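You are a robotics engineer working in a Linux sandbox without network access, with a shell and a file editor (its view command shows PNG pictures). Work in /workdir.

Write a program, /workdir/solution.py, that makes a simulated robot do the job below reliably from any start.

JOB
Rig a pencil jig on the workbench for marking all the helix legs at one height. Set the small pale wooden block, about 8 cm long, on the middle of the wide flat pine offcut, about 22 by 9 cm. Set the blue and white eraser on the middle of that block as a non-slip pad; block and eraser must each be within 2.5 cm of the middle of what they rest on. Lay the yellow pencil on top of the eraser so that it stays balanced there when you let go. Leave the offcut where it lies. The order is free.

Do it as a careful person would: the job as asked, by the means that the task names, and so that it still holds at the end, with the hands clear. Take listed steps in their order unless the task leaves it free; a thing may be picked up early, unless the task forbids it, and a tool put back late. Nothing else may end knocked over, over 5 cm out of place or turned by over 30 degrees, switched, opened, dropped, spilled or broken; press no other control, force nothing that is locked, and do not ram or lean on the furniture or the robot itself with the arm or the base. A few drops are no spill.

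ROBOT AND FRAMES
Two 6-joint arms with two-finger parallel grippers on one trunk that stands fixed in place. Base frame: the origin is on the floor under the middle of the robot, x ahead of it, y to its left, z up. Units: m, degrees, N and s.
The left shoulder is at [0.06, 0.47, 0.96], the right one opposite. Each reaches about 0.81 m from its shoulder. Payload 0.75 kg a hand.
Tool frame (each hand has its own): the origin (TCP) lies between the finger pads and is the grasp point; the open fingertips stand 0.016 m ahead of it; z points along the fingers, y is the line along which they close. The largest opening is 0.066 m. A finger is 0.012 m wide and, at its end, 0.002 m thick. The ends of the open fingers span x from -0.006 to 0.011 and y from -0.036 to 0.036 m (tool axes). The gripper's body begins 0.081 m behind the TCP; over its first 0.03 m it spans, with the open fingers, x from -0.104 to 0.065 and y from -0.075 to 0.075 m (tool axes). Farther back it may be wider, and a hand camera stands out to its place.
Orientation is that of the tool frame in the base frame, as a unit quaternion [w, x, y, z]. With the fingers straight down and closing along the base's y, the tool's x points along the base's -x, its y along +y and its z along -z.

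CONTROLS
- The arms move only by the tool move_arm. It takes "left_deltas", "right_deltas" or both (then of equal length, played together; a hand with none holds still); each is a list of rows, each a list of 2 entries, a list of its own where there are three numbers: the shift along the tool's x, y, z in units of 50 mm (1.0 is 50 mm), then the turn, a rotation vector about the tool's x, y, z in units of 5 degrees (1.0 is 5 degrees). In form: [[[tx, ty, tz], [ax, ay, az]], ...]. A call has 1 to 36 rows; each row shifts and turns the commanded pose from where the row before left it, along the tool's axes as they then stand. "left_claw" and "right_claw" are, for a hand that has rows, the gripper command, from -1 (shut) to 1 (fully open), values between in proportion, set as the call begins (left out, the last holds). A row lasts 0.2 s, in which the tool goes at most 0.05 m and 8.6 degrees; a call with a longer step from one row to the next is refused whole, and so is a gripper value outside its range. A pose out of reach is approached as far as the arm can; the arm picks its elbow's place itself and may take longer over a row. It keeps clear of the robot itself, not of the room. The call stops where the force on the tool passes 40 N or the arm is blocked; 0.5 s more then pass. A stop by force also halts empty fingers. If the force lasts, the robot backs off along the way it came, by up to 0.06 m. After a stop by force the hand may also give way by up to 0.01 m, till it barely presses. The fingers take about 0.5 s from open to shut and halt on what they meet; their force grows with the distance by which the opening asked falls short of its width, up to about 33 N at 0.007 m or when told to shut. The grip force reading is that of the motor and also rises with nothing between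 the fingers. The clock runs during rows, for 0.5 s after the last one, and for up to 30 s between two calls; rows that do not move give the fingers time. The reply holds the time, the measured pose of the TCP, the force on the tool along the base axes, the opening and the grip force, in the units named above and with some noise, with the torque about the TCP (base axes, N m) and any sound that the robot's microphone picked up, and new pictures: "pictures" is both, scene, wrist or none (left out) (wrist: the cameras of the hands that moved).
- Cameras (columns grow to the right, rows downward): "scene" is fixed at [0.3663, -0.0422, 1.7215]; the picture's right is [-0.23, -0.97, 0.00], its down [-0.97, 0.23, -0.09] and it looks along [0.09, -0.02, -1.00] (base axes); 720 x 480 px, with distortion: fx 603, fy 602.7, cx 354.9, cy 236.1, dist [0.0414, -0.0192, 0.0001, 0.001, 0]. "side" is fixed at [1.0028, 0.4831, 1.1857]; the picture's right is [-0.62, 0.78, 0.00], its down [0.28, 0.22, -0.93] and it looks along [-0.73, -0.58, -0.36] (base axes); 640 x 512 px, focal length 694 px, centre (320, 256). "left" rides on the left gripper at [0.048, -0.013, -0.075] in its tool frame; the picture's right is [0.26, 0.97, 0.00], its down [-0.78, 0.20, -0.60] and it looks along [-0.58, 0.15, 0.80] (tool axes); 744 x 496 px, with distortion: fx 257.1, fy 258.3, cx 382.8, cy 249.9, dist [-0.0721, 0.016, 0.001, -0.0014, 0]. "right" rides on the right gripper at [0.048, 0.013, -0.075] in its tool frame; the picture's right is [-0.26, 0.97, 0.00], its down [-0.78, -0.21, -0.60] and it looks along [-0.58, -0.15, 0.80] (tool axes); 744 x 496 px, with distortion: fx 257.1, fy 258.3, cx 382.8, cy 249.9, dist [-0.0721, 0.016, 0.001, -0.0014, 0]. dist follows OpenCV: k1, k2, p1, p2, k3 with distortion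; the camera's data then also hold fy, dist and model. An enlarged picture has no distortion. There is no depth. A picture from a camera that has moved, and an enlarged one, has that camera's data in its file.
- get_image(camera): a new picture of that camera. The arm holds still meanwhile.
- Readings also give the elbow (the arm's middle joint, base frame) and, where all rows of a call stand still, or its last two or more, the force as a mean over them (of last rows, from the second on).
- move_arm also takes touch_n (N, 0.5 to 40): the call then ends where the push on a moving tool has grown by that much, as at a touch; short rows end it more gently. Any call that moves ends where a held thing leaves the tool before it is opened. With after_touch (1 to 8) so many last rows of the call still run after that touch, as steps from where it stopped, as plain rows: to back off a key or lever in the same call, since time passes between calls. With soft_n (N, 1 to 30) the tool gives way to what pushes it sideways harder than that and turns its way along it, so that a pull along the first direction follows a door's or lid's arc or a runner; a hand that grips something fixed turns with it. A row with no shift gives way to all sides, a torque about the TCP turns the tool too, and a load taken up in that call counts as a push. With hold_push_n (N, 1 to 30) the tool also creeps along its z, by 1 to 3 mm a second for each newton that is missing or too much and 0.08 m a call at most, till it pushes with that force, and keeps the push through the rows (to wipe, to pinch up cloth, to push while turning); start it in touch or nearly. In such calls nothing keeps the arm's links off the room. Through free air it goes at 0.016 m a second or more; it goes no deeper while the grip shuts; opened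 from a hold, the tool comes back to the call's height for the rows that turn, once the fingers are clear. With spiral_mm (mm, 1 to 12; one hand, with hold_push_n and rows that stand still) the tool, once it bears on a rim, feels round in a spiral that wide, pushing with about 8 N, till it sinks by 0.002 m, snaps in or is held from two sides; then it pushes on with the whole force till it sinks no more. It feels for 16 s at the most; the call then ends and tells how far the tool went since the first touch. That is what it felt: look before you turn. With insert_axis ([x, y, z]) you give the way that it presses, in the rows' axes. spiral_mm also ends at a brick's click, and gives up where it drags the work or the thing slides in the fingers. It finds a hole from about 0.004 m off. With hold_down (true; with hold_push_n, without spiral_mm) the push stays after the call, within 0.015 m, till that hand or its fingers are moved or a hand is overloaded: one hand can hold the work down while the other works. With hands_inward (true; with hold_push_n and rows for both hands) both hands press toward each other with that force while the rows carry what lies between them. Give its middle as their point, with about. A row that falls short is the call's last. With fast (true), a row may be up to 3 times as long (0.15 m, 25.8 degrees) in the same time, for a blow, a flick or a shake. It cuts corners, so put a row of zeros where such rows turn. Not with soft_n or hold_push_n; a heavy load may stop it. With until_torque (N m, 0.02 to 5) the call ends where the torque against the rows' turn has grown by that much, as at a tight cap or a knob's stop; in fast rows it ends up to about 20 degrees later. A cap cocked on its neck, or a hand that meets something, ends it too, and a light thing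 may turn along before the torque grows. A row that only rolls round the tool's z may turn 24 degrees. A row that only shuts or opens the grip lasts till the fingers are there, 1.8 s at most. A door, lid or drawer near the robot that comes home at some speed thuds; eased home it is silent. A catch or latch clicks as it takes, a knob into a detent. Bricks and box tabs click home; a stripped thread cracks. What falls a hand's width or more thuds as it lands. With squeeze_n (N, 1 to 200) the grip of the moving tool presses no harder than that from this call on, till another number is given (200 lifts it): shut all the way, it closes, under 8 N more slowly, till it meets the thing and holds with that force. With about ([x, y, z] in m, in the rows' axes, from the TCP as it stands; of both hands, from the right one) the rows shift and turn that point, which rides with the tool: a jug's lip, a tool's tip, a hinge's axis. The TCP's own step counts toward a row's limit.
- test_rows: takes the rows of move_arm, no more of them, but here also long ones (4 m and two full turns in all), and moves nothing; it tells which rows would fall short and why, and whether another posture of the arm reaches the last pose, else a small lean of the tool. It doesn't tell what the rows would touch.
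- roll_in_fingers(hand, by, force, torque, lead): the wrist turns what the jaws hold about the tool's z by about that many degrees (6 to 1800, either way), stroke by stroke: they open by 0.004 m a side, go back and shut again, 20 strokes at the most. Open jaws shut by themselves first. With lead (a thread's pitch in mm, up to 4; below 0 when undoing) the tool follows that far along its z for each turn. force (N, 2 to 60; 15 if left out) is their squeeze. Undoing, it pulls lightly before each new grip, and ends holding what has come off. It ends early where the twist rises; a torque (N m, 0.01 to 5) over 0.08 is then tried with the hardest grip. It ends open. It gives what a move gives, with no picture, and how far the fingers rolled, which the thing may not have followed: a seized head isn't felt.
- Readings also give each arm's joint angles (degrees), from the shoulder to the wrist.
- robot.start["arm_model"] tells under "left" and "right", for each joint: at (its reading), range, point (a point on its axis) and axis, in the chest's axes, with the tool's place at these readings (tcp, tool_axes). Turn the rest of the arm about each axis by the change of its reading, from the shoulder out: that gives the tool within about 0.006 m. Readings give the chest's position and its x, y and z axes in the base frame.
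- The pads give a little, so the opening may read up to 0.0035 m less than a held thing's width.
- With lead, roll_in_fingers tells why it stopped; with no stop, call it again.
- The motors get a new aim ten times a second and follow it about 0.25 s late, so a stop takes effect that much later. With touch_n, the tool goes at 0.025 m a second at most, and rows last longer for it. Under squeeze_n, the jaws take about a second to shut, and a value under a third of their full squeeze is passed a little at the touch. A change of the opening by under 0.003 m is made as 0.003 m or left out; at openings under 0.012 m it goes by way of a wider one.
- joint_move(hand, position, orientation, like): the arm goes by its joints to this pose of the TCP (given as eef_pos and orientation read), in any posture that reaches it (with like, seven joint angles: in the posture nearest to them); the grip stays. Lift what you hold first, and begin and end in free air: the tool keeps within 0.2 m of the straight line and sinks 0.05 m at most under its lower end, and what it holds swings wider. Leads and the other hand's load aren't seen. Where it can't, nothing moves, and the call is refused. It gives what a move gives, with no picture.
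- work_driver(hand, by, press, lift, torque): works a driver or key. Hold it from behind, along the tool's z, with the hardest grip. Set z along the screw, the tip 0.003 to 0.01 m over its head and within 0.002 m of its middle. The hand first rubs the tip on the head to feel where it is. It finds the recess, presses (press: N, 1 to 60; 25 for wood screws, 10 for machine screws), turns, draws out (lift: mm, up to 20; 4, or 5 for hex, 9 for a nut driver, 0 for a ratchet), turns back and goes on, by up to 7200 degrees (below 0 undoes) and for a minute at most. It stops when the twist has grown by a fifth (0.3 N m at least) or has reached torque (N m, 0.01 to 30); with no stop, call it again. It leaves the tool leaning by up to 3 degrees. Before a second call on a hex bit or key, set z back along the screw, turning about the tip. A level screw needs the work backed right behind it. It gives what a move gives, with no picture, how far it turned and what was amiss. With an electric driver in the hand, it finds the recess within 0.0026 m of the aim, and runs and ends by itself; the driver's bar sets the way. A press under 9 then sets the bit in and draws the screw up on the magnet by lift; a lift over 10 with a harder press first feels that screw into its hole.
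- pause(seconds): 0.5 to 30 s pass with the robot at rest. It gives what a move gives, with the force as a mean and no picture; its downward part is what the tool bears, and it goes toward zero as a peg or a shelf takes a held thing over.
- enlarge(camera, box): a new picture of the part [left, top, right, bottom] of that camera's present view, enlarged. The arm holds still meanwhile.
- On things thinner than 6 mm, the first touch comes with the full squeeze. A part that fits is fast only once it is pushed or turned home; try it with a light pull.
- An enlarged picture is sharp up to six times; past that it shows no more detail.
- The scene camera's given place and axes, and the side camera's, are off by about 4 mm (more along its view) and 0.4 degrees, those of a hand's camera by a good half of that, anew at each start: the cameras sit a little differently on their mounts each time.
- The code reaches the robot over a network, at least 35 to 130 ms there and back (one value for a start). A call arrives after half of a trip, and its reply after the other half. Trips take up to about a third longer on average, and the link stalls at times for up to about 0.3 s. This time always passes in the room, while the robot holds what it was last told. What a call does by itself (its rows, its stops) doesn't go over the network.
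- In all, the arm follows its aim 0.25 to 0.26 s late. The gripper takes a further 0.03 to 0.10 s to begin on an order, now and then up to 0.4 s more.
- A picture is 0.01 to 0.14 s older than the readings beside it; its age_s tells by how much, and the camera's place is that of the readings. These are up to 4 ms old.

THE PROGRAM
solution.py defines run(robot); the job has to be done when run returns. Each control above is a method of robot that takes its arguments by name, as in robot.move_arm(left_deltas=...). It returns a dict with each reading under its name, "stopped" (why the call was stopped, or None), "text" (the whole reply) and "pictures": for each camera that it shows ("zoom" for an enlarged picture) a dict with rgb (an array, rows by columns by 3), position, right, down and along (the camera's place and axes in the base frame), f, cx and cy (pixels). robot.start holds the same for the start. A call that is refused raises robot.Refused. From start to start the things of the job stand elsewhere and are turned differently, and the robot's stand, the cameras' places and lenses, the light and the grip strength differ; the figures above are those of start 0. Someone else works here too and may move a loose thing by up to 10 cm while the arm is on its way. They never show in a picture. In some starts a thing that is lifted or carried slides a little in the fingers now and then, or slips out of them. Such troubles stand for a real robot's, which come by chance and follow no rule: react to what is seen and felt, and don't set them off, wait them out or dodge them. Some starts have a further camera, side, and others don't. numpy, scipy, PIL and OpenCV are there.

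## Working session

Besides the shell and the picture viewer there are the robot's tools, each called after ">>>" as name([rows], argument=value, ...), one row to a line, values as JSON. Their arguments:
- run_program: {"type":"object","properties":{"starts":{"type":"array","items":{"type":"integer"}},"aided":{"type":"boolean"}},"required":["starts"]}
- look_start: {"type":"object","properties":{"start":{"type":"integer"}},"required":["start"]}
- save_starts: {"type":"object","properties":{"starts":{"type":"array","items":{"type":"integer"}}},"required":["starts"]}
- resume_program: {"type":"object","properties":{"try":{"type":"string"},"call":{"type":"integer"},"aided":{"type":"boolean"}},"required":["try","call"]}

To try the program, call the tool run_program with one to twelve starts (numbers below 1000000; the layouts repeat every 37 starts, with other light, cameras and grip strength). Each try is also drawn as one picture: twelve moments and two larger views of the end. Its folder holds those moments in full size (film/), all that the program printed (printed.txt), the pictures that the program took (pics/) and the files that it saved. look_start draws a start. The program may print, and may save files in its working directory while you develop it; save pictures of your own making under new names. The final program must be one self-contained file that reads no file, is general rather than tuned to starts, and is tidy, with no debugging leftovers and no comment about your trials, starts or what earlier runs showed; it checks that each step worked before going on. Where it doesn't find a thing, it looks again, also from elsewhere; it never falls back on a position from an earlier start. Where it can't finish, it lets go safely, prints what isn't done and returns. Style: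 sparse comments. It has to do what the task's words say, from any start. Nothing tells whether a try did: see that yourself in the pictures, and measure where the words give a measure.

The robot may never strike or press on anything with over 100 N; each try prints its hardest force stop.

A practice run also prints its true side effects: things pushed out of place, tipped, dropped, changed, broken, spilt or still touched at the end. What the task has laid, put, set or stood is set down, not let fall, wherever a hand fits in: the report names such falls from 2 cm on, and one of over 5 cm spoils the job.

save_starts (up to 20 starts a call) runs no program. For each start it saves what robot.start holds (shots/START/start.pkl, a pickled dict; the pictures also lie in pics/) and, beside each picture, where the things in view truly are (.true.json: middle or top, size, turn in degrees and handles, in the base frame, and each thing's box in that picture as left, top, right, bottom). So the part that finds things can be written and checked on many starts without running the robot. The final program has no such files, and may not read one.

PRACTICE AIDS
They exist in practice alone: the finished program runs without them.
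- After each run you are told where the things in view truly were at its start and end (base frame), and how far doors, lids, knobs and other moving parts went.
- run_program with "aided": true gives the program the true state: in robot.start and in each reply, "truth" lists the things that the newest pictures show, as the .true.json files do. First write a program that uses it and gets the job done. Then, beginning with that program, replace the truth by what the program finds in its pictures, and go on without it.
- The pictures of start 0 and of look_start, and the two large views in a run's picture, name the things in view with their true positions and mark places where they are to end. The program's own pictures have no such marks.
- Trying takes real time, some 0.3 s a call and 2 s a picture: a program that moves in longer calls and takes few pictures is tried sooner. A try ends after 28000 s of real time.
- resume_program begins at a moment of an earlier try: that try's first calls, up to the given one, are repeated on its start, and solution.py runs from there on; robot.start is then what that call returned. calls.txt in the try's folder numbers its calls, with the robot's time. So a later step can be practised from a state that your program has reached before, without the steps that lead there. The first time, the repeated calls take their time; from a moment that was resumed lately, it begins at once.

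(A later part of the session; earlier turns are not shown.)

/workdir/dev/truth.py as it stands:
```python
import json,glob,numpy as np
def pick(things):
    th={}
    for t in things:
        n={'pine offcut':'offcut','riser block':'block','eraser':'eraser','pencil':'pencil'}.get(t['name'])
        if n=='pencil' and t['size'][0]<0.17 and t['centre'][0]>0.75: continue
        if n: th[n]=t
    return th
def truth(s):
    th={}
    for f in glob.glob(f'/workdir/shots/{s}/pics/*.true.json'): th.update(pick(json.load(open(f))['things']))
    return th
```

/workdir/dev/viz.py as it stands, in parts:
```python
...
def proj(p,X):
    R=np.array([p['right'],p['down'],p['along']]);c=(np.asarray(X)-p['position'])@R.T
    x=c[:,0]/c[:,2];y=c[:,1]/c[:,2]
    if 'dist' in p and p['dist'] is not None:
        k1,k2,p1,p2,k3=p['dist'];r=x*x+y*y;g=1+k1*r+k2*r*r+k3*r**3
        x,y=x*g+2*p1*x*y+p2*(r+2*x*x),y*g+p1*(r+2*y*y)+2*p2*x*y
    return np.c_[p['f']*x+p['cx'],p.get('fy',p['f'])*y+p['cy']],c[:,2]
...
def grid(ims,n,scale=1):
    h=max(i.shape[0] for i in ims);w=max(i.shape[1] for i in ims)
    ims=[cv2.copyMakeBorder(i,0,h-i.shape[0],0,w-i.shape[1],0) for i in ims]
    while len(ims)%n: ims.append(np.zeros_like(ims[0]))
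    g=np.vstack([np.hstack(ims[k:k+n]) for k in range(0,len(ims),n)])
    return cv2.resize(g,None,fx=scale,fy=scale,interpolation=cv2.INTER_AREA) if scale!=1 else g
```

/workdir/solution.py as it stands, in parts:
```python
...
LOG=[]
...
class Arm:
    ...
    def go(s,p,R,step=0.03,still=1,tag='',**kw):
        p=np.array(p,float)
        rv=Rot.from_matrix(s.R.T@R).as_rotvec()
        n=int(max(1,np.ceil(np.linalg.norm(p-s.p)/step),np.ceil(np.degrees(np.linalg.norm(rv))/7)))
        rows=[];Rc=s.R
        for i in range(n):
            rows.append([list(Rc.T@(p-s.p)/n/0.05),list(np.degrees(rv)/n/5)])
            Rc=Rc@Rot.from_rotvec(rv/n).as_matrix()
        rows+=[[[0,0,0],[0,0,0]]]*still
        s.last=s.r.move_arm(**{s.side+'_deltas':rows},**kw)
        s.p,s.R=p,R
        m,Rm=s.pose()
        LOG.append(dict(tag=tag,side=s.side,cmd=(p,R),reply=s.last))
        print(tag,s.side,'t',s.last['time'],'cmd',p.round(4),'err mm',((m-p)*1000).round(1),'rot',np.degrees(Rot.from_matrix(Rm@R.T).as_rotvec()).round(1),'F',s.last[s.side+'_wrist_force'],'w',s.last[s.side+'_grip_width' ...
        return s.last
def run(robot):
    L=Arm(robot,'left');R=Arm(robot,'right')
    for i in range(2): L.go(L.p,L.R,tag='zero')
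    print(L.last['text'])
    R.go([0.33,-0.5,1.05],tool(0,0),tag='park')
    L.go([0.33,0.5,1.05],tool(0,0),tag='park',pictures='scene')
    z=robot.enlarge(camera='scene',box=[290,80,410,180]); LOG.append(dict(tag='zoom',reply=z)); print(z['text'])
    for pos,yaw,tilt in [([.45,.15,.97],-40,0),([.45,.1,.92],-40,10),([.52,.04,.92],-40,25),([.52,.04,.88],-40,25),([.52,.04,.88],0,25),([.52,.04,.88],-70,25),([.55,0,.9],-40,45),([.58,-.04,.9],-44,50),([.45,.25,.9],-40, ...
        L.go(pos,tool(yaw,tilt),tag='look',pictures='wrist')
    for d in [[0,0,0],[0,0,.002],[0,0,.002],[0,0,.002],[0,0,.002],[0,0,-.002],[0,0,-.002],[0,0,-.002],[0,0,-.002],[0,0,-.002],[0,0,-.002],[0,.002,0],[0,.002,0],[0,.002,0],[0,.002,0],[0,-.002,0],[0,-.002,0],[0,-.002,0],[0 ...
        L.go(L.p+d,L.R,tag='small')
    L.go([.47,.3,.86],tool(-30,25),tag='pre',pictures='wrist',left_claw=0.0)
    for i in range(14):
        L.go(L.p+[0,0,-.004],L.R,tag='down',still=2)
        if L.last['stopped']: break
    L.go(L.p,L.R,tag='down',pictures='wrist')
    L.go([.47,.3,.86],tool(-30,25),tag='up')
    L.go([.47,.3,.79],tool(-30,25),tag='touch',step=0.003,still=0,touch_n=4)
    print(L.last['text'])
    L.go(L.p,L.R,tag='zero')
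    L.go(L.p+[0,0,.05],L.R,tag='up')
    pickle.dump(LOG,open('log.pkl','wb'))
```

View /workdir/dev/o.png

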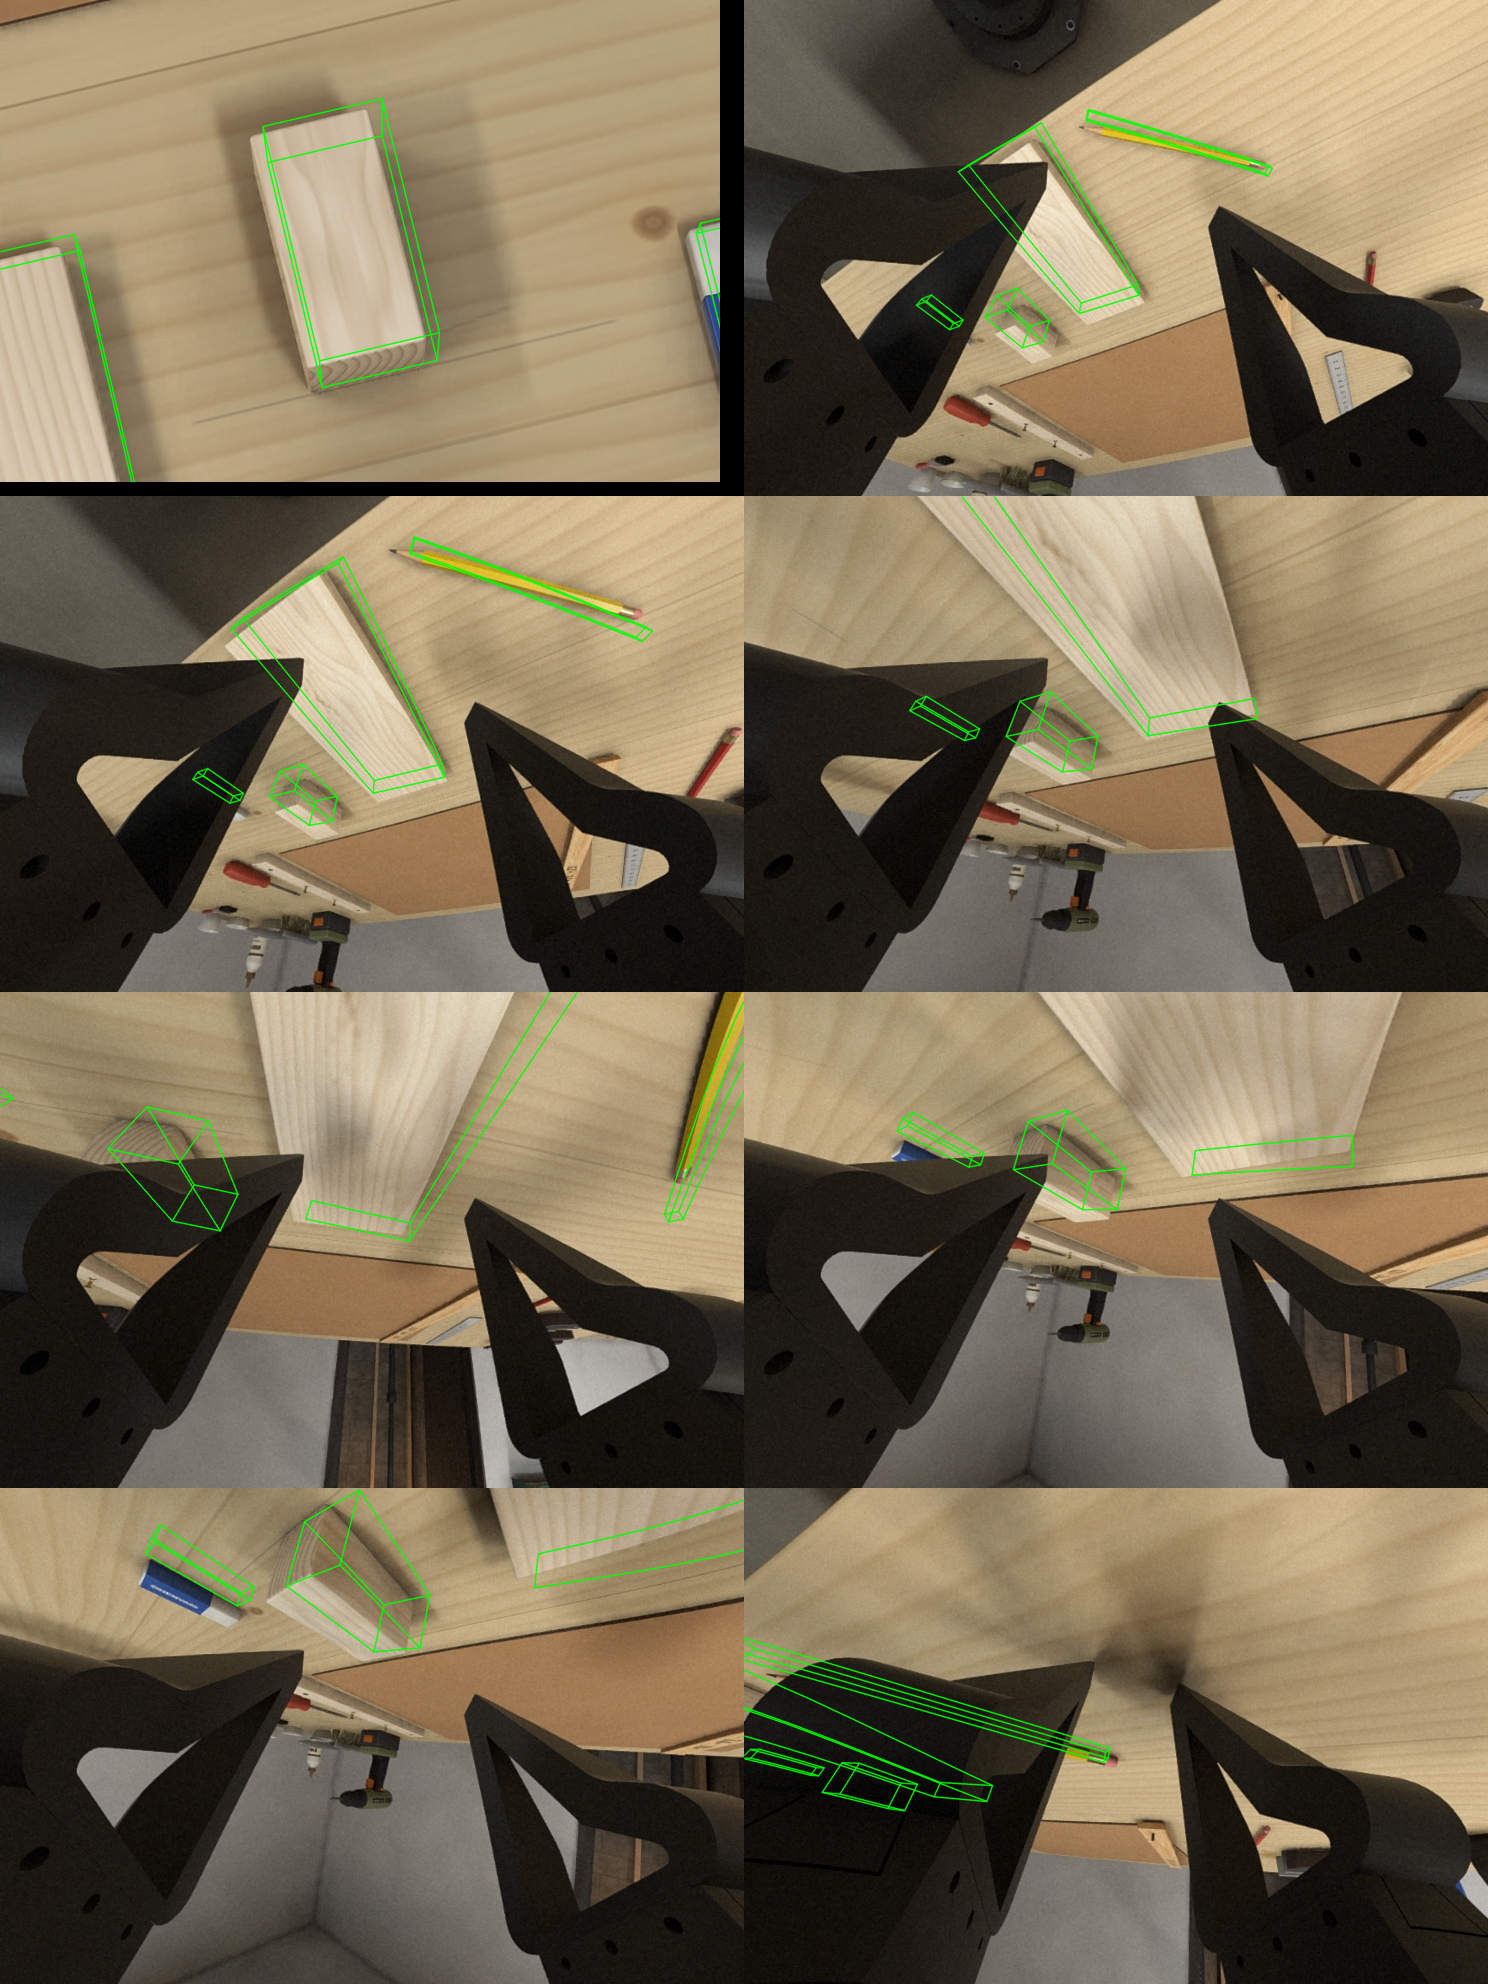

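```bash
cd /workdir/dev; cat > truepose.py <<'E'
from viz import *
from scipy.optimize import least_squares
from scipy.spatial.transform import Rotation as Rot
def quat(q): return Rot.from_quat([q[1],q[2],q[3],q[0]]).as_matrix()
def corners(t):
    a=np.radians(t['yaw']);R=np.array([[np.cos(a),-np.sin(a),0],[np.sin(a),np.cos(a),0],[0,0,1]])
    V=np.array([[i,j,k] for i in(-.5,.5) for j in(-.5,.5) for k in(-.5,.5)])*t['size']@R.T+t['centre']
    return V
def moved(p,tcp,x):
    R=Rot.from_rotvec(x[:3]).as_matrix();q=dict(p)
    q['position']=tcp+x[3:]+R@(p['position']-tcp)
    for k in('right','down','along'): q[k]=R@p[k]
    return q
def truepose(p,tcp,things):
    h,w=p['rgb'].shape[:2]
    def res(x):
        q=moved(p,tcp,x);r=[]
        for t in things:
            if 'size' not in t or t.get('tilt',0)>1: continue
            uv,z=proj(q,corners(t))
            if z.min()<0.02: continue
            b=np.r_[uv.min(0),uv.max(0)];tb=np.array(t['box'])
            if tb[0]<=0 or tb[1]<=0 or tb[2]>=w-1 or tb[3]>=h-1: continue
            r+=list(b-tb)
        return np.r_[r,x[:3]/.1,x[3:]/.02]
    n=len(res(np.zeros(6)))
    try: s=least_squares(res,np.zeros(6),loss='soft_l1',x_scale=.01)
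    except Exception: return np.zeros(6),0,99
    return s.x,n-6,np.sqrt(np.mean(s.fun[:-6]**2)) if n>6 else 99
if __name__=='__main__':
    np.set_printoptions(suppress=True,precision=1,linewidth=200)
    L=pickle.load(open('/workdir/runs/003_start0/log.pkl','rb'))
    for e in L:
        r=e['reply']
        if 'left' in r.get('pictures',{}):
            th=r['truth']
            if isinstance(th,dict): th=th.get('things',th)
            if e is L[6]: print(r['truth'])
            x,n,rms=truepose(r['pictures']['left'],np.array(r['left_eef_pos']),th)
            R=quat(r['left_orientation'])
            print(r['left_eef_pos'],'rot',np.degrees(x[:3]),'rot tool',np.degrees(R.T@x[:3]),'t',x[3:]*1000,n,round(rms,1),r['left_joint angles'])
    for s in range(12):
        r=pickle.load(open(f'/workdir/shots/{s}/start.pkl','rb'))
        for side in('left','right'):
            th=json.load(open(f'/workdir/shots/{s}/pics/000_{side}.true.json'))['things']
            x,n,rms=truepose(r['pictures'][side],np.array(r[side+'_eef_pos']),th)
            print(s,side,'rot',np.degrees(x[:3]),'t',x[3:]*1000,n,round(rms,1))
E
python3 truepose.py
```

```text
Traceback (most recent call last):
  File "/workdir/dev/truepose.py", line 39, in <module>
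    x,n,rms=truepose(r['pictures']['left'],np.array(r['left_eef_pos']),th)
            ~~~~~~~~^^^^^^^^^^^^^^^^^^^^^^^^^^^^^^^^^^^^^^^^^^^^^^^^^^^^^^
  File "/workdir/dev/truepose.py", line 26, in truepose
    n=len(res(np.zeros(6)))
          ~~~^^^^^^^^^^^^^
  File "/workdir/dev/truepose.py", line 22, in res
    b=np.r_[uv.min(0),uv.max(0)];tb=np.array(t['box'])
                                             ~^^^^^^^
KeyError: 'box'
```

```bash
cd /workdir/dev; python3 -c "
import pickle
L=pickle.load(open('/workdir/runs/003_start0/log.pkl','rb'))
print(L[6]['reply']['truth'])
print(L[20]['reply']['truth'])
"
```

```text
[{'name': 'riser block', 'centre': [0.606, -0.089, 0.819], 'size': [0.076, 0.038, 0.038], 'yaw': 0.0, 'tilt': 0, 'foot_top_z': [0.8, 0.838]}, {'name': 'pine offcut', 'centre': [0.52, 0.04, 0.809], 'size': [0.22, 0.089, 0.019], 'yaw': 0.0, 'tilt': 0, 'foot_top_z': [0.8, 0.819]}, {'name': 'eraser', 'centre': [0.558, -0.21, 0.806], 'size': [0.062, 0.022, 0.012], 'yaw': 0.0, 'tilt': 0, 'foot_top_z': [0.8, 0.812]}, {'name': 'pencil', 'centre': [0.48, 0.195, 0.803], 'size': [0.18, 0.008, 0.007], 'yaw': -130.0, 'tilt': 0, 'foot_top_z': [0.8, 0.807]}, {'name': 'pencil', 'centre': [0.79, 0.355, 0.803], 'size': [0.165, 0.008, 0.007], 'yaw': -5.0, 'tilt': 0, 'foot_top_z': [0.8, 0.807]}]
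[{'name': 'riser block', 'centre': [0.606, -0.089, 0.819], 'size': [0.076, 0.038, 0.038], 'yaw': 0.0, 'tilt': 0, 'foot_top_z': [0.8, 0.838]}, {'name': 'pine offcut', 'centre': [0.52, 0.04, 0.809], 'size': [0.22, 0.089, 0.019], 'yaw': 0.0, 'tilt': 0, 'foot_top_z': [0.8, 0.819]}, {'name': 'eraser', 'centre': [0.558, -0.21, 0.806], 'size': [0.062, 0.022, 0.012], 'yaw': 0.0, 'tilt': 0, 'foot_top_z': [0.8, 0.812]}, {'name': 'pencil', 'centre': [0.48, 0.195, 0.803], 'size': [0.18, 0.008, 0.007], 'yaw': -130.0, 'tilt': 0, 'foot_top_z': [0.8, 0.807]}, {'name': 'pencil', 'centre': [0.79, 0.355, 0.803], 'size': [0.165, 0.008, 0.007], 'yaw': -5.0, 'tilt': 0, 'foot_top_z': [0.8, 0.807]}]
```

```bash
cd /workdir/dev; cat > a2.py <<'E'
from truepose import *
np.set_printoptions(suppress=True,precision=1,linewidth=200)
for s in range(0,10):
    r=pickle.load(open(f'/workdir/shots/{s}/start.pkl','rb'))
    for side in('left','right'):
        th=json.load(open(f'/workdir/shots/{s}/pics/000_{side}.true.json'))['things']
        x,n,rms=truepose(r['pictures'][side],np.array(r[side+'_eef_pos']),th)
        print(s,side,'rot',np.degrees(x[:3]),'t',x[3:]*1000,n,round(rms,1))
L=pickle.load(open('/workdir/runs/003_start0/log.pkl','rb'))
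P=[p for e in L for p in e['reply'].get('pictures',{}).values()]
ims=[]
for p in [P[1],P[3],P[9]]:
    a=cv2.GaussianBlur(p['rgb'].astype(np.float32),(0,0),1)+4
    u=np.log(a[...,2]/a[...,1]);v=np.log(a[...,0]/a[...,1])
    ims+=[cv2.applyColorMap(np.clip((u+.8)*255,0,255).astype(np.uint8),cv2.COLORMAP_TURBO),cv2.applyColorMap(np.clip((v+.05)*600,0,255).astype(np.uint8),cv2.COLORMAP_TURBO)]
cv2.imwrite('o.png',grid(ims,2,.8))
E
python3 a2.py
```

```text
Traceback (most recent call last):
  File "/workdir/dev/a2.py", line 7, in <module>
    x,n,rms=truepose(r['pictures'][side],np.array(r[side+'_eef_pos']),th)
            ~~~~~~~~^^^^^^^^^^^^^^^^^^^^^^^^^^^^^^^^^^^^^^^^^^^^^^^^^^^^^
  File "/workdir/dev/truepose.py", line 26, in truepose
    n=len(res(np.zeros(6)))
          ~~~^^^^^^^^^^^^^
  File "/workdir/dev/truepose.py", line 22, in res
    b=np.r_[uv.min(0),uv.max(0)];tb=np.array(t['box'])
                                             ~^^^^^^^
KeyError: 'box'
```

View /workdir/dev/o.png

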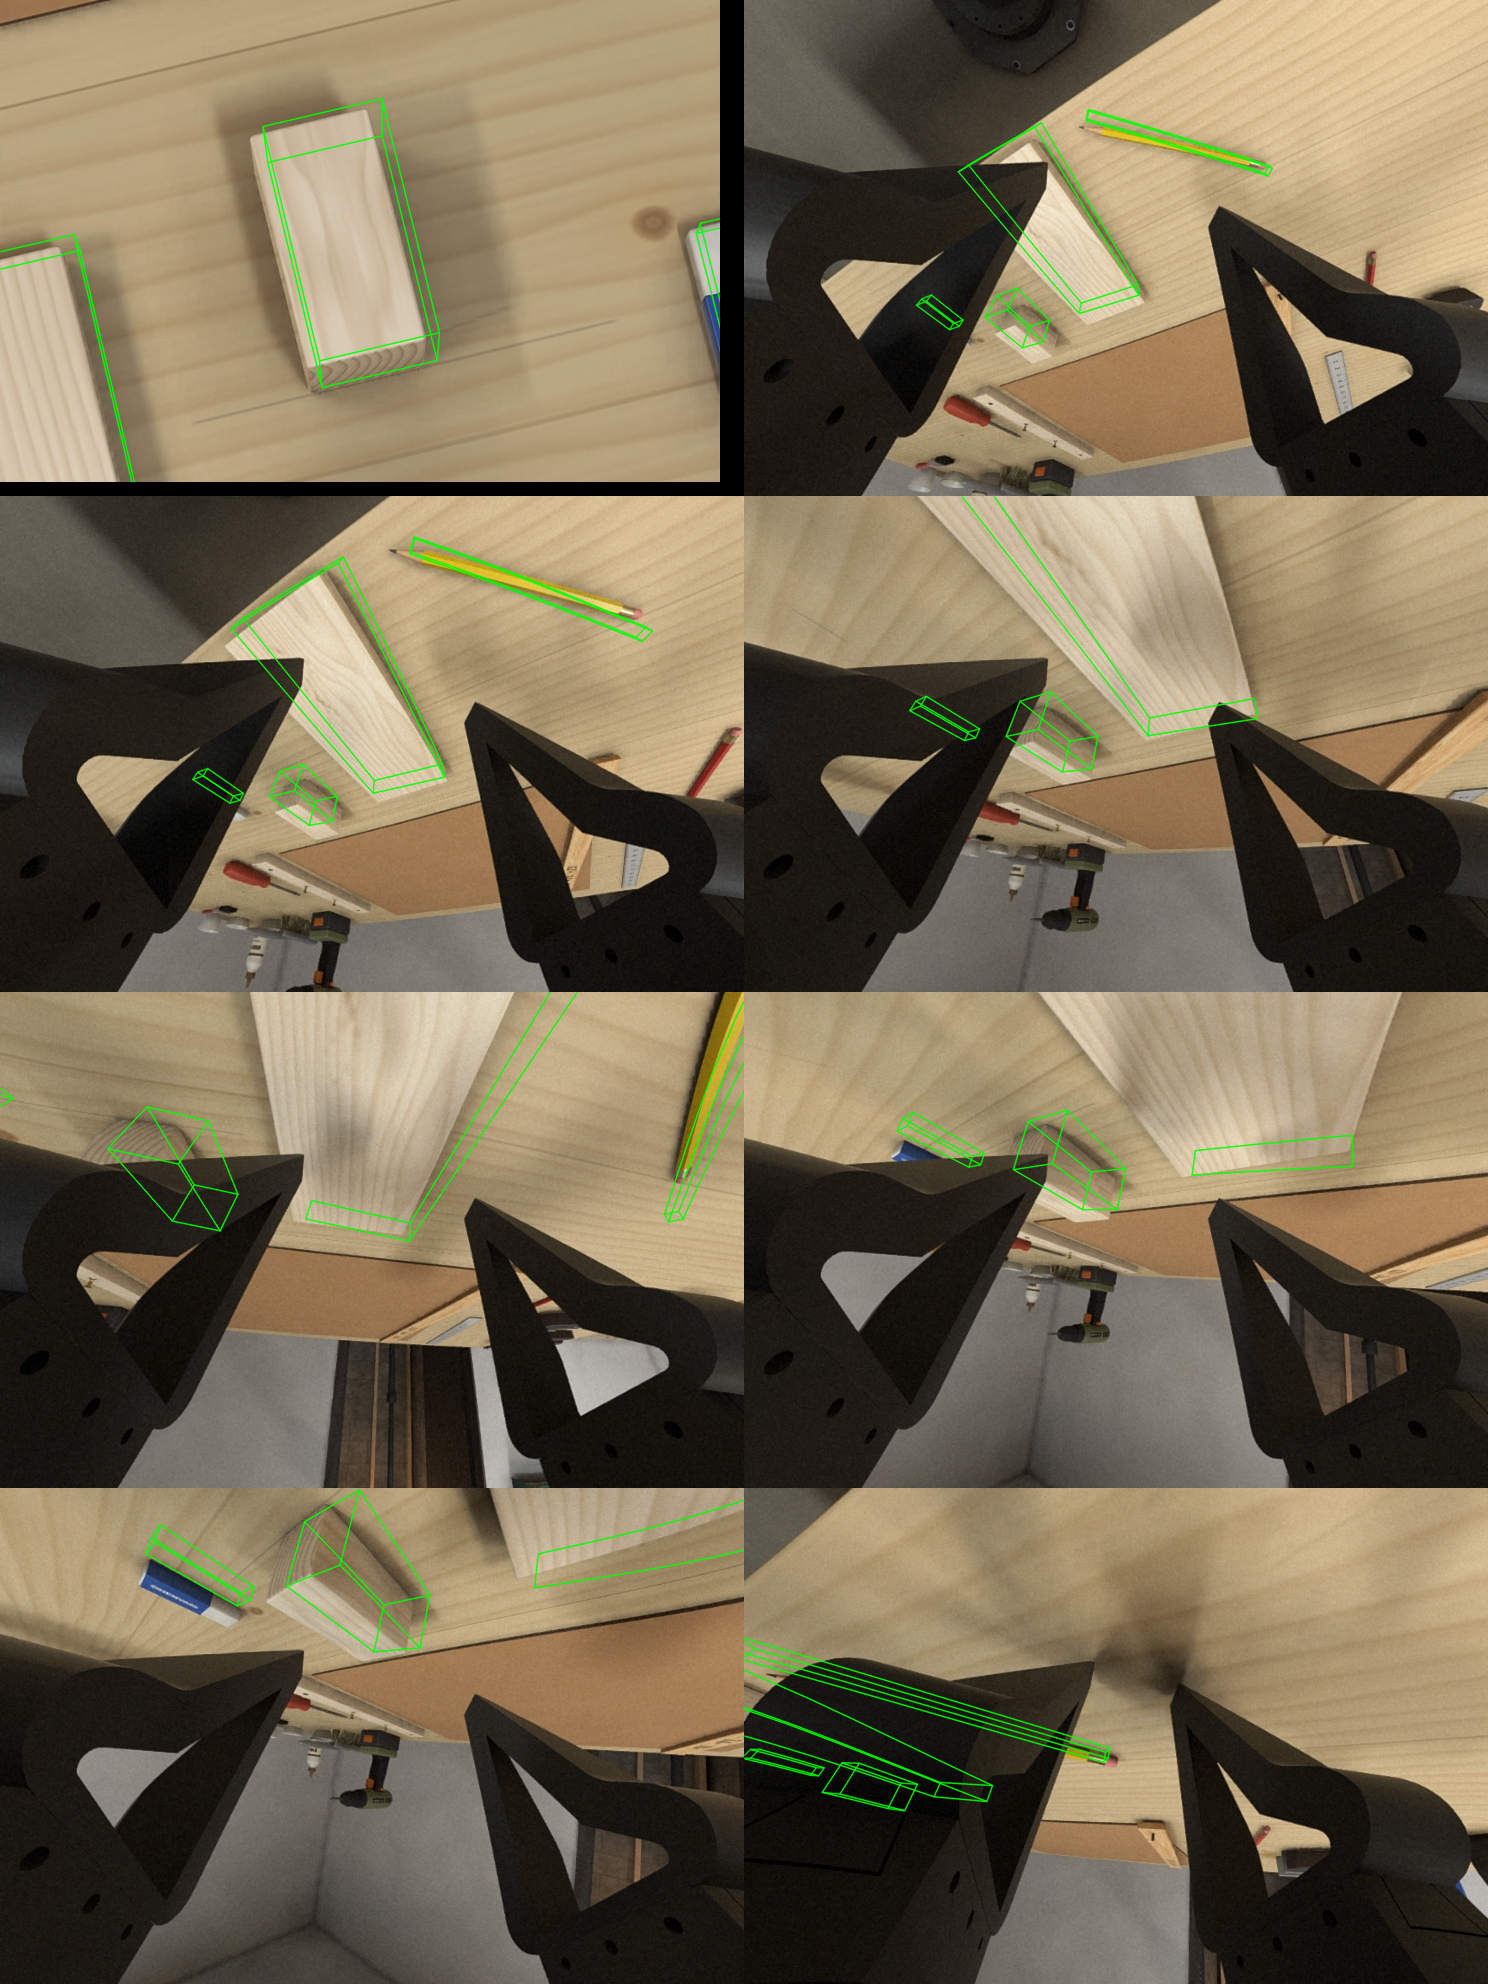

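```bash
cd /workdir/dev; sed -i "s/if 'size' not in t or/if 'size' not in t or 'box' not in t or/" truepose.py; rm o.png; python3 a2.py
```

```text
0 left rot [ 3.4  2.3 -4.8] t [2.6 1.9 8.4] 12 5.5
0 right rot [-3.2 -0.1 -5.8] t [-8.9 26.2 13. ] 12 25.3
1 left rot [ 4.5 -3.2 -1. ] t [ -8.2 -13.5   5.8] 16 15.1
1 right rot [-0.2  5.6 -2.5] t [ 6.8 -0.5  9.7] 12 25.6
2 left rot [1.  4.5 2.7] t [ 8.7 -3.7 25. ] 12 18.9
2 right rot [ 4.6 -0.6  2.4] t [-10.  -13.5   6. ] 12 13.5
3 left rot [-0.1  3.3 -0.1] t [-10.8   8.    1.6] 12 10.7
3 right rot [ 4.7 -1.9  1.6] t [-6.1  4.8 -5.1] 12 26.5
4 left rot [ 3.1 -3.5 -3.2] t [ -7.7  16.1 -12.4] 12 2.6
4 right rot [ 2.2 -2.7  0.5] t [-6.3  3.8 -3.6] 12 1.1
5 left rot [ 1.4  2.4 -0.4] t [2.6 3.5 5. ] 12 14.9
5 right rot [-0.5  9.2  5. ] t [ -4.3 -10.6  84.4] 8 4.9
6 left rot [ 2.   3.9 -1. ] t [7.  1.1 2.3] 12 10.6
6 right rot [-1.1  0.1 -1.5] t [3.3 2.1 7.7] 16 23.1
7 left rot [-0.3  0.4  2.3] t [ -2.6 -12.9   3.2] 12 8.9
7 right rot [-4.4 -2.8 -0.8] t [-6.9 12.5  5.7] 12 5.2
8 left rot [5.  4.3 0.8] t [-24.9 -10.8  67.9] 12 18.3
8 right rot [-1.5  6.9  6.1] t [-19.6 -19.7  62.2] 12 12.2
9 left rot [ 0.2 -3.6 -1.4] t [-4.   0.1  5.9] 8 0.8
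9 right rot [ 1.4 -0.9 -1.4] t [-10.9  -9.1 -18.8] 12 4.7
```

View /workdir/dev/o.png

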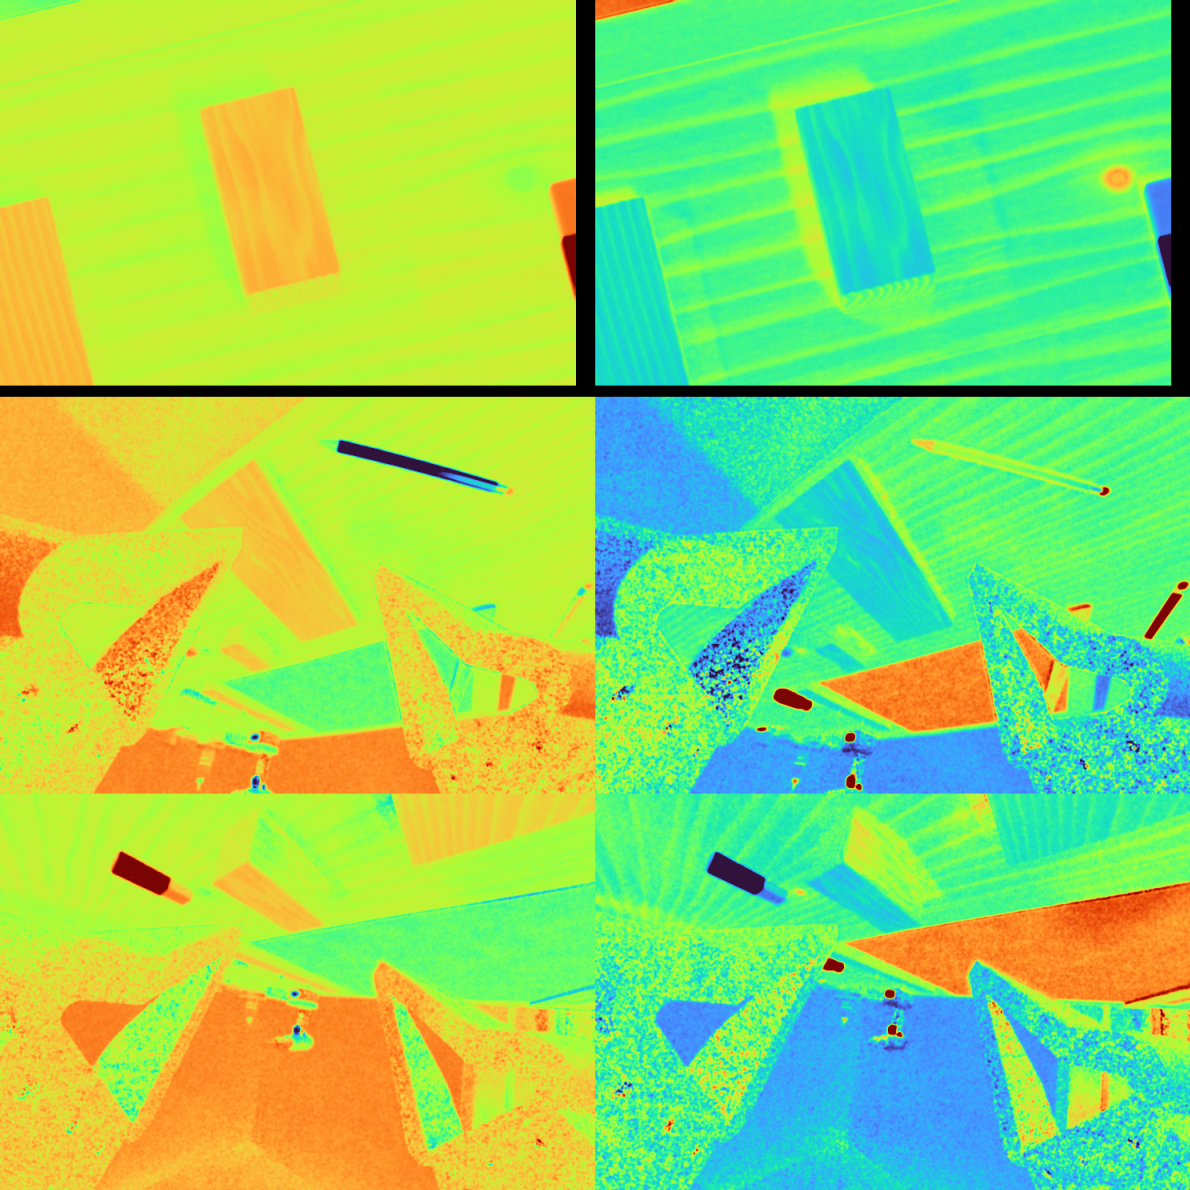

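```bash
cd /workdir; cat > dev/kin.py <<'E'
import numpy as np
from scipy.spatial.transform import Rotation as Rot
L1,L2,L3=0.3059,0.30,0.1997
C=np.array([[0,0,1.],[0,1,0],[-1,0,0]])
def quat(q): return Rot.from_quat([q[1],q[2],q[3],q[0]]).as_matrix()
def tool(yaw,tilt):
    return Rot.from_euler('ZY',[yaw,-tilt],degrees=True).as_matrix()@np.diag([-1.,1,-1])
def SH(side): return np.array([.06,.47 if side=='left' else -.47,.96])
def ik(side,p,R):
    w=p-L3*R[:,2]-SH(side);d=np.linalg.norm(w)
    a=np.arctan2(w[1],w[0]);el=np.arcsin(w[2]/d)
    e1=el+np.arccos(np.clip((L1*L1+d*d-L2*L2)/(2*L1*d),-1,1))
    bend=np.pi-np.arccos(np.clip((L1*L1+L2*L2-d*d)/(2*L1*L2),-1,1))
    F=Rot.from_euler('ZY',[a,bend-e1]).as_matrix()
    q=Rot.from_matrix(F.T@R@C.T).as_euler('XYX')
    return np.degrees(np.r_[a,-e1,bend,q]),d
def fk(side,q):
    q=np.radians(q)
    U=Rot.from_euler('ZY',[q[0],q[1]]).as_matrix();F=Rot.from_euler('ZY',[q[0],q[1]+q[2]]).as_matrix()
    R=F@Rot.from_euler('XYX',q[3:]).as_matrix()@C
    return SH(side)+L1*U[:,0]+L2*F[:,0]+L3*R[:,2],R
E
cat > dev/a3.py <<'E'
from kin import *
import pickle,sys
np.set_printoptions(suppress=True,precision=2,linewidth=200,formatter={'float':lambda x:f'{x:6.2f}'})
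L=pickle.load(open(sys.argv[1],'rb'));prev={}
for e in L:
    if 'cmd' not in e: continue
    s=e['side'];r=e['reply']
    qc,_=ik(s,*e['cmd']);qm,d=ik(s,np.array(r[s+'_eef_pos']),quat(r[s+'_orientation']))
    dq=qm-prev.get(s,qm);prev[s]=qm
    print(f"{e['tag']:6s}",s[0],f'{d:.3f}','lag',qc-qm,'dq',dq, f"F{np.linalg.norm(r[s+'_wrist_force']):.0f}",'STOP' if r['stopped'] else '')
print(qm,r[s+'_joint angles'])
E
cd dev; python3 a3.py ../runs/003_start0/log.pkl | awk 'NR<16||NR%3==0'
```

```text
zero   l 0.537 lag [  0.00  -0.00  -0.02  -0.00   0.02  -0.00] dq [  0.00   0.00   0.00   0.00   0.00   0.00] F9 
zero   l 0.537 lag [  0.00  -0.00  -0.04  -0.00   0.04  -0.00] dq [  0.00   0.00   0.02   0.00  -0.02   0.00] F9 
park   r 0.397 lag [ -0.02  -0.68  -0.03  -0.76   0.28   0.03] dq [  0.00   0.00   0.00   0.00   0.00   0.00] F12 
park   l 0.396 lag [ -0.50  -1.07  -0.40   1.00   0.19  -0.57] dq [ 60.25 -39.48  43.49  -0.98  -3.47  60.32] F6 
look   l 0.544 lag [ -0.30   0.80  -0.81   0.36   0.38   0.05] dq [-45.91  45.45 -46.44   0.64  -0.66  -6.33] F26 
look   l 0.528 lag [ -0.19   0.38   0.59   0.31  -0.34  -0.33] dq [ -4.47   1.76   6.57   0.75 -18.56  -4.20] F10 
look   l 0.562 lag [  0.06   0.81  -0.75   0.11  -0.21  -0.23] dq [ -0.06  10.28 -14.67   1.28  -9.80  -0.31] F28 
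look   l 0.556 lag [ -0.02   0.53   0.70   0.20  -0.60  -0.31] dq [  0.07   2.18   2.80   0.05  -5.76  -0.17] F10 
look   l 0.580 lag [ -0.12   0.36  -0.09   0.35  -0.17  -0.64] dq [ -5.21   7.40 -12.91  18.13  15.25 -49.41] F34 
look   l 0.564 lag [  0.13   0.57  -0.56   0.09   0.21   0.02] dq [  9.49  -4.76   9.14 -34.75  -9.70  89.94] F31 
look   l 0.545 lag [ -0.23  -1.59   0.33   1.40  -0.43  -1.19] dq [ -5.32  -0.92   8.84  20.87 -29.76 -45.18] F22 
look   l 0.580 lag [ -0.02  -0.02   0.30   0.17  -0.35  -0.04] dq [  0.03   9.21 -18.12  -5.26   2.00   7.67] F34 
look   l 0.385 lag [  0.16  -1.31   0.19   0.90   0.30  -0.30] dq [ 17.38 -43.35  67.30 -11.64   2.77  21.64] F13 
small  l 0.386 lag [  0.12  -1.32   0.24   0.98   0.10  -0.60] dq [  0.04   0.01  -0.05  -0.08   0.20   0.31] F13 
small  l 0.385 lag [  0.04  -1.40   0.02   1.30   0.16  -0.94] dq [  0.08  -0.13   0.06  -0.23   0.30   0.22] F13 
small  l 0.385 lag [ -0.01  -1.31  -0.43   1.17   0.05  -0.85] dq [ -0.03  -0.19  -0.06   0.26   0.48  -0.16] F11 
small  l 0.386 lag [ -0.12  -0.70   0.15   1.15  -0.32  -0.79] dq [  0.02   0.01  -0.09   0.03  -0.27  -0.09] F13 
small  l 0.384 lag [ -0.19  -0.05   0.23   1.34  -0.36  -1.16] dq [  0.07   0.09  -0.03  -0.35  -0.16   0.49] F10 
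small  l 0.382 lag [ -0.09  -0.45   0.33   1.35  -0.19  -1.10] dq [  0.23  -0.00   0.22  -0.23  -0.06   0.41] F9 
small  l 0.381 lag [ -0.54  -0.29  -0.08   1.64  -0.22  -1.51] dq [  0.01   0.02  -0.02  -0.17   0.11   0.01] F3 
pre    l 0.370 lag [  0.03   0.58   0.26   1.43  -0.17  -1.30] dq [  5.89   2.87   2.61   0.96  -7.12  -3.67] F8 
down   l 0.368 lag [ -0.06   0.56   0.16   1.60   0.07  -1.36] dq [  0.05   0.61   0.14  -0.40  -0.73   0.47] F8 
down   l 0.365 lag [ -0.05   0.73   0.15   1.55  -0.10  -1.18] dq [ -0.03   0.39   0.23  -0.26  -0.60   0.24] F8 
down   l 0.363 lag [ -0.06   0.77   0.04   1.83  -0.06  -1.58] dq [ -0.03   0.52   0.28  -0.50  -0.78   0.50] F8 
down   l 0.363 lag [ -0.09   1.26   0.16   1.58  -0.40  -1.17] dq [  0.03   0.05   0.21  -0.37  -0.61   0.34] F16 
down   l 0.362 lag [ -0.24   2.33   0.15   1.68  -1.00  -0.98] dq [  0.01   0.01   0.01  -0.04  -0.02   0.05] F31 
zero   l 0.368 lag [ -0.06   8.47   1.72  -5.43  -9.99   5.98] dq [  0.06   0.02  -0.05   0.06   0.16  -0.15] F2 
```

```bash
cd /workdir; python3 - <<'E'
s=open('solution.py').read()
s=s[:s.index('def run(robot)')]+'''def run(robot):
    L=Arm(robot,'left');R=Arm(robot,'right')
    for A in (L,R):
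        sg=1 if A is L else -1
        p0=A.p.copy()
        A.go([.38,.2*sg,1.0],A.R,tag='t')
        for ax in range(3):
            for d in (.02,-.02,-.02,.02):
                v=np.zeros(3);v[ax]=d
                A.go(A.p+v,A.R,tag='ax%d'%ax,step=.01)
        A.go(A.p,tool(-30*sg,35),tag='rot')
        A.go([.5,.1*sg,.95],tool(-30*sg,35),tag='t')
        for k in range(3): A.go(A.p+[0,0,-.015],A.R,tag='down',step=.005)
        for k in range(2): A.go(A.p+[0,0,.02],A.R,tag='up',step=.005)
        A.go([.55,.03*sg,.93],tool(-40*sg,35),tag='both')
        for k in range(5):
            A.go(A.p+[.009,-.008*sg,0],A.R,tag='ext',step=.005)
            if A.last['stopped']: print(A.last['stopped'])
        A.go(A.p+[0,0,-.02],A.R,tag='down',step=.005)
        A.go([.33,.5*sg,1.05],tool(0,0),tag='park')
        A.go([.35,.5*sg,1.03],tool(0,0),tag='park')
    pickle.dump(LOG,open('log.pkl','wb'))
'''
open('solution.py','w').write(s.replace("        print(tag,","        if 0: print(tag,"))
E
```

```text
(no output)
```

>>> run_program(starts=[4], aided=true)

```text
start 4: the program ran to its end; ended at 88 s after 58 calls; force stops 6, the hardest at 40 N; side effects: none; picture: runs/004_start4/film.png
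truly, at the start (base frame, m): riser block middle [0.497, -0.006, 0.819], turned 0.0 degrees; pine offcut middle [0.527, 0.151, 0.809], turned -9.0 degrees; eraser middle [0.443, 0.042, 0.806], turned 0.0 degrees; pencil middle [0.548, 0.317, 0.803], turned 149.0 degrees
truly, at the end (base frame, m): riser block middle [0.497, -0.006, 0.819], turned 0.0 degrees; pine offcut middle [0.527, 0.151, 0.809], turned -9.0 degrees; eraser middle [0.443, 0.042, 0.806], turned 0.0 degrees; pencil middle [0.548, 0.317, 0.803], turned 149.0 degrees; hardboard blank middle [0.945, 0.086, 0.802], turned 0.0 degrees; square-tip screwdriver middle [0.79, -0.279, 0.814], turned 2.0 degrees; stop batten middle [0.88, -0.2, 0.809], turned 0.0 degrees; short compass strip middle [0.938, 0.308, 0.807], turned -8.0 degrees; pencil middle [0.79, 0.455, 0.803], turned -5.0 degrees
stopped in row 2 (right hand): the force on the tool passed its limit at 40 N (the readings are from after the stop) (hand on the other arm); the commanded pose is now the measured one
stopped in row 4 (right hand): the force on the tool passed its limit at 40 N (the readings are from after the stop) (hand on the other arm); the commanded pose is now the measured one
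stopped in row 4 (right hand): the force on the tool passed its limit at 40 N (the readings are from after the stop) (hand on the other arm); the commanded pose is now the measured one
```

```bash
cd /workdir/dev; python3 a3.py ../runs/004_start4/log.pkl | head -34; cat ../runs/004_start4/printed.txt | cut -c1-200; grep -n -i "stop" ../runs/004_start4/calls.txt | cut -c1-250 | head
```

```text
t      l 0.484 lag [  0.02   0.44  -0.23  -0.43  -0.41   0.07] dq [  0.00   0.00   0.00   0.00   0.00   0.00] F19 
ax0    l 0.496 lag [  0.26   0.62  -0.53  -0.39   0.03   0.30] dq [  1.45   2.85  -4.08  -0.01   0.90   1.46] F20 
ax0    l 0.487 lag [  0.05  -1.74   0.66  -0.38  -0.44   0.10] dq [ -1.49  -0.67   3.18  -0.04  -0.87  -1.49] F21 
ax0    l 0.472 lag [ -0.04  -1.48   0.29  -0.41  -0.26   0.02] dq [ -1.73  -3.15   4.39   0.01  -1.32  -1.74] F21 
ax0    l 0.482 lag [  0.27   0.74  -0.66  -0.32  -0.05   0.31] dq [  1.51   0.67  -3.07  -0.07   0.94   1.52] F19 
ax1    l 0.475 lag [  0.09  -1.23   0.30  -0.23  -0.26   0.13] dq [  2.32  -0.44   2.41  -0.07  -0.74   2.33] F21 
ax1    l 0.482 lag [ -0.26   0.92  -0.83  -0.23   0.18  -0.34] dq [ -1.80   0.26  -2.24  -0.03   0.51  -1.68] F20 
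ax1    l 0.494 lag [ -0.32   0.86  -0.73  -0.23   0.12  -0.41] dq [ -1.96   2.63  -3.80  -0.01   1.17  -1.95] F19 
ax1    l 0.485 lag [  0.21  -1.47   0.21  -0.27  -0.02   0.25] dq [  1.49  -0.24   2.76   0.06  -0.98   1.36] F21 
ax2    l 0.492 lag [  0.18  -1.35  -0.86  -0.23   0.36   0.20] dq [  0.04  -0.52  -2.21  -0.03   3.30   0.05] F10 
ax2    l 0.486 lag [  0.21  -0.97   0.43  -0.30  -0.16   0.14] dq [ -0.03   0.02   1.98   0.07  -3.15   0.07] F17 
ax2    l 0.477 lag [  0.16  -0.29   0.57  -0.25  -0.34   0.10] dq [  0.05  -0.05   2.83  -0.05  -3.43   0.05] F13 
ax2    l 0.482 lag [  0.16  -0.90  -0.61  -0.20   0.15   0.19] dq [  0.00  -0.02  -1.79  -0.06   3.12  -0.10] F11 
rot    l 0.369 lag [ -0.11  -1.15   0.31  -0.44  -0.21   0.62] dq [ -3.56 -19.05  30.45  13.68 -45.82  17.32] F17 
t      l 0.485 lag [  0.13   0.66  -0.88  -0.44   0.29   0.42] dq [  1.16  29.24 -31.11  -1.58   0.43   2.77] F21 
down   l 0.484 lag [  0.14   0.68   0.21  -0.34  -0.16   0.08] dq [ -0.02   0.96   0.33   0.58  -1.91  -0.51] F8 
down   l 0.480 lag [  0.20   0.50   0.31  -0.66  -0.17   0.48] dq [ -0.05   1.27   1.18   1.09  -2.30  -1.33] F9 
down   l 0.477 lag [  0.19   0.53   0.47  -0.61  -0.36   0.42] dq [  0.01   1.17   0.95   0.82  -2.06  -0.97] F7 
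up     l 0.478 lag [  0.05  -1.00  -0.65  -0.44   0.24   0.32] dq [  0.14  -0.04  -0.40  -1.32   2.41   1.45] F11 
up     l 0.483 lag [ -0.01  -1.76  -0.87  -0.43   0.42   0.39] dq [  0.06  -0.63  -1.58  -0.97   2.93   1.12] F10 
both   l 0.558 lag [  0.06   0.67  -1.00  -0.69   0.18   0.56] dq [  0.14  15.70 -28.50  -9.85   9.51  16.57] F30 
ext    l 0.571 lag [  0.11   0.45  -0.58  -0.86  -0.05   0.75] dq [ -0.03   3.59  -6.65   0.08   3.09  -0.04] F32 
ext    l 0.582 lag [  0.05   0.52  -0.82  -0.62   0.17   0.45] dq [  0.07   3.88  -7.16  -0.34   3.25   0.45] F35 
ext    l 0.595 lag [  0.04   0.40  -0.61  -0.57   0.07   0.37] dq [  0.03   5.21  -9.98  -0.15   4.77   0.26] F38 
ext    l 0.605 lag [  0.06   3.22  -6.75  -0.56   3.02   0.43] dq [ -0.01   8.02 -15.22  -0.16   7.58   0.26] F22 
ext    l 0.605 lag [  0.12   3.74  -6.93  -0.73   3.02   0.47] dq [ -0.05  -0.27   0.18   0.16  -0.25  -0.03] F21 
down   l 0.601 lag [  0.13   5.41 -14.67  -0.51   6.98   0.35] dq [ -0.01   0.14   7.74  -0.19  -5.78   0.07] F32 STOP
park   l 0.586 lag [ 48.20 -72.78  68.53  -2.34  33.79  10.43] dq [  0.53  -6.41  14.89   0.41  -5.33  -1.30] F34 STOP
park   l 0.604 lag [ 47.78 -75.93  89.94  -2.06  20.01   9.20] dq [ -0.02   7.22 -21.41  -0.28   9.71   0.80] F27 STOP
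t      r 0.486 lag [  0.11  -1.12   0.46  -0.15  -0.41   0.13] dq [  0.00   0.00   0.00   0.00   0.00   0.00] F20 
ax0    r 0.495 lag [  0.18   0.97  -1.06  -0.27   0.31   0.21] dq [ -1.77   0.94  -2.84   0.09   0.61  -1.78] F19 
ax0    r 0.487 lag [  0.41  -1.26   0.59  -0.22  -0.48   0.44] dq [  1.47  -0.80   2.71  -0.03  -0.54   1.47] F19 
ax0    r 0.473 lag [  0.37  -1.19   0.31  -0.10  -0.10   0.38] dq [  1.87  -2.96   4.30  -0.09  -1.51   1.88] F19 
ax0    r 0.483 lag [ -0.06   0.70  -0.52  -0.18  -0.03  -0.04] dq [ -1.40   0.99  -3.18   0.05   1.06  -1.41] F19 
stopped in row 2 (right hand): the force on the tool passed its limit at 40 N (the readings are from after the stop) (hand on the other arm); the commanded pose is now the measured one
stopped in row 4 (right hand): the force on the tool passed its limit at 40 N (the readings are from after the stop) (hand on the other arm); the commanded pose is now the measured one
stopped in row 4 (right hand): the force on the tool passed its limit at 40 N (the readings are from after the stop) (hand on the other arm); the commanded pose is now the measured one
```

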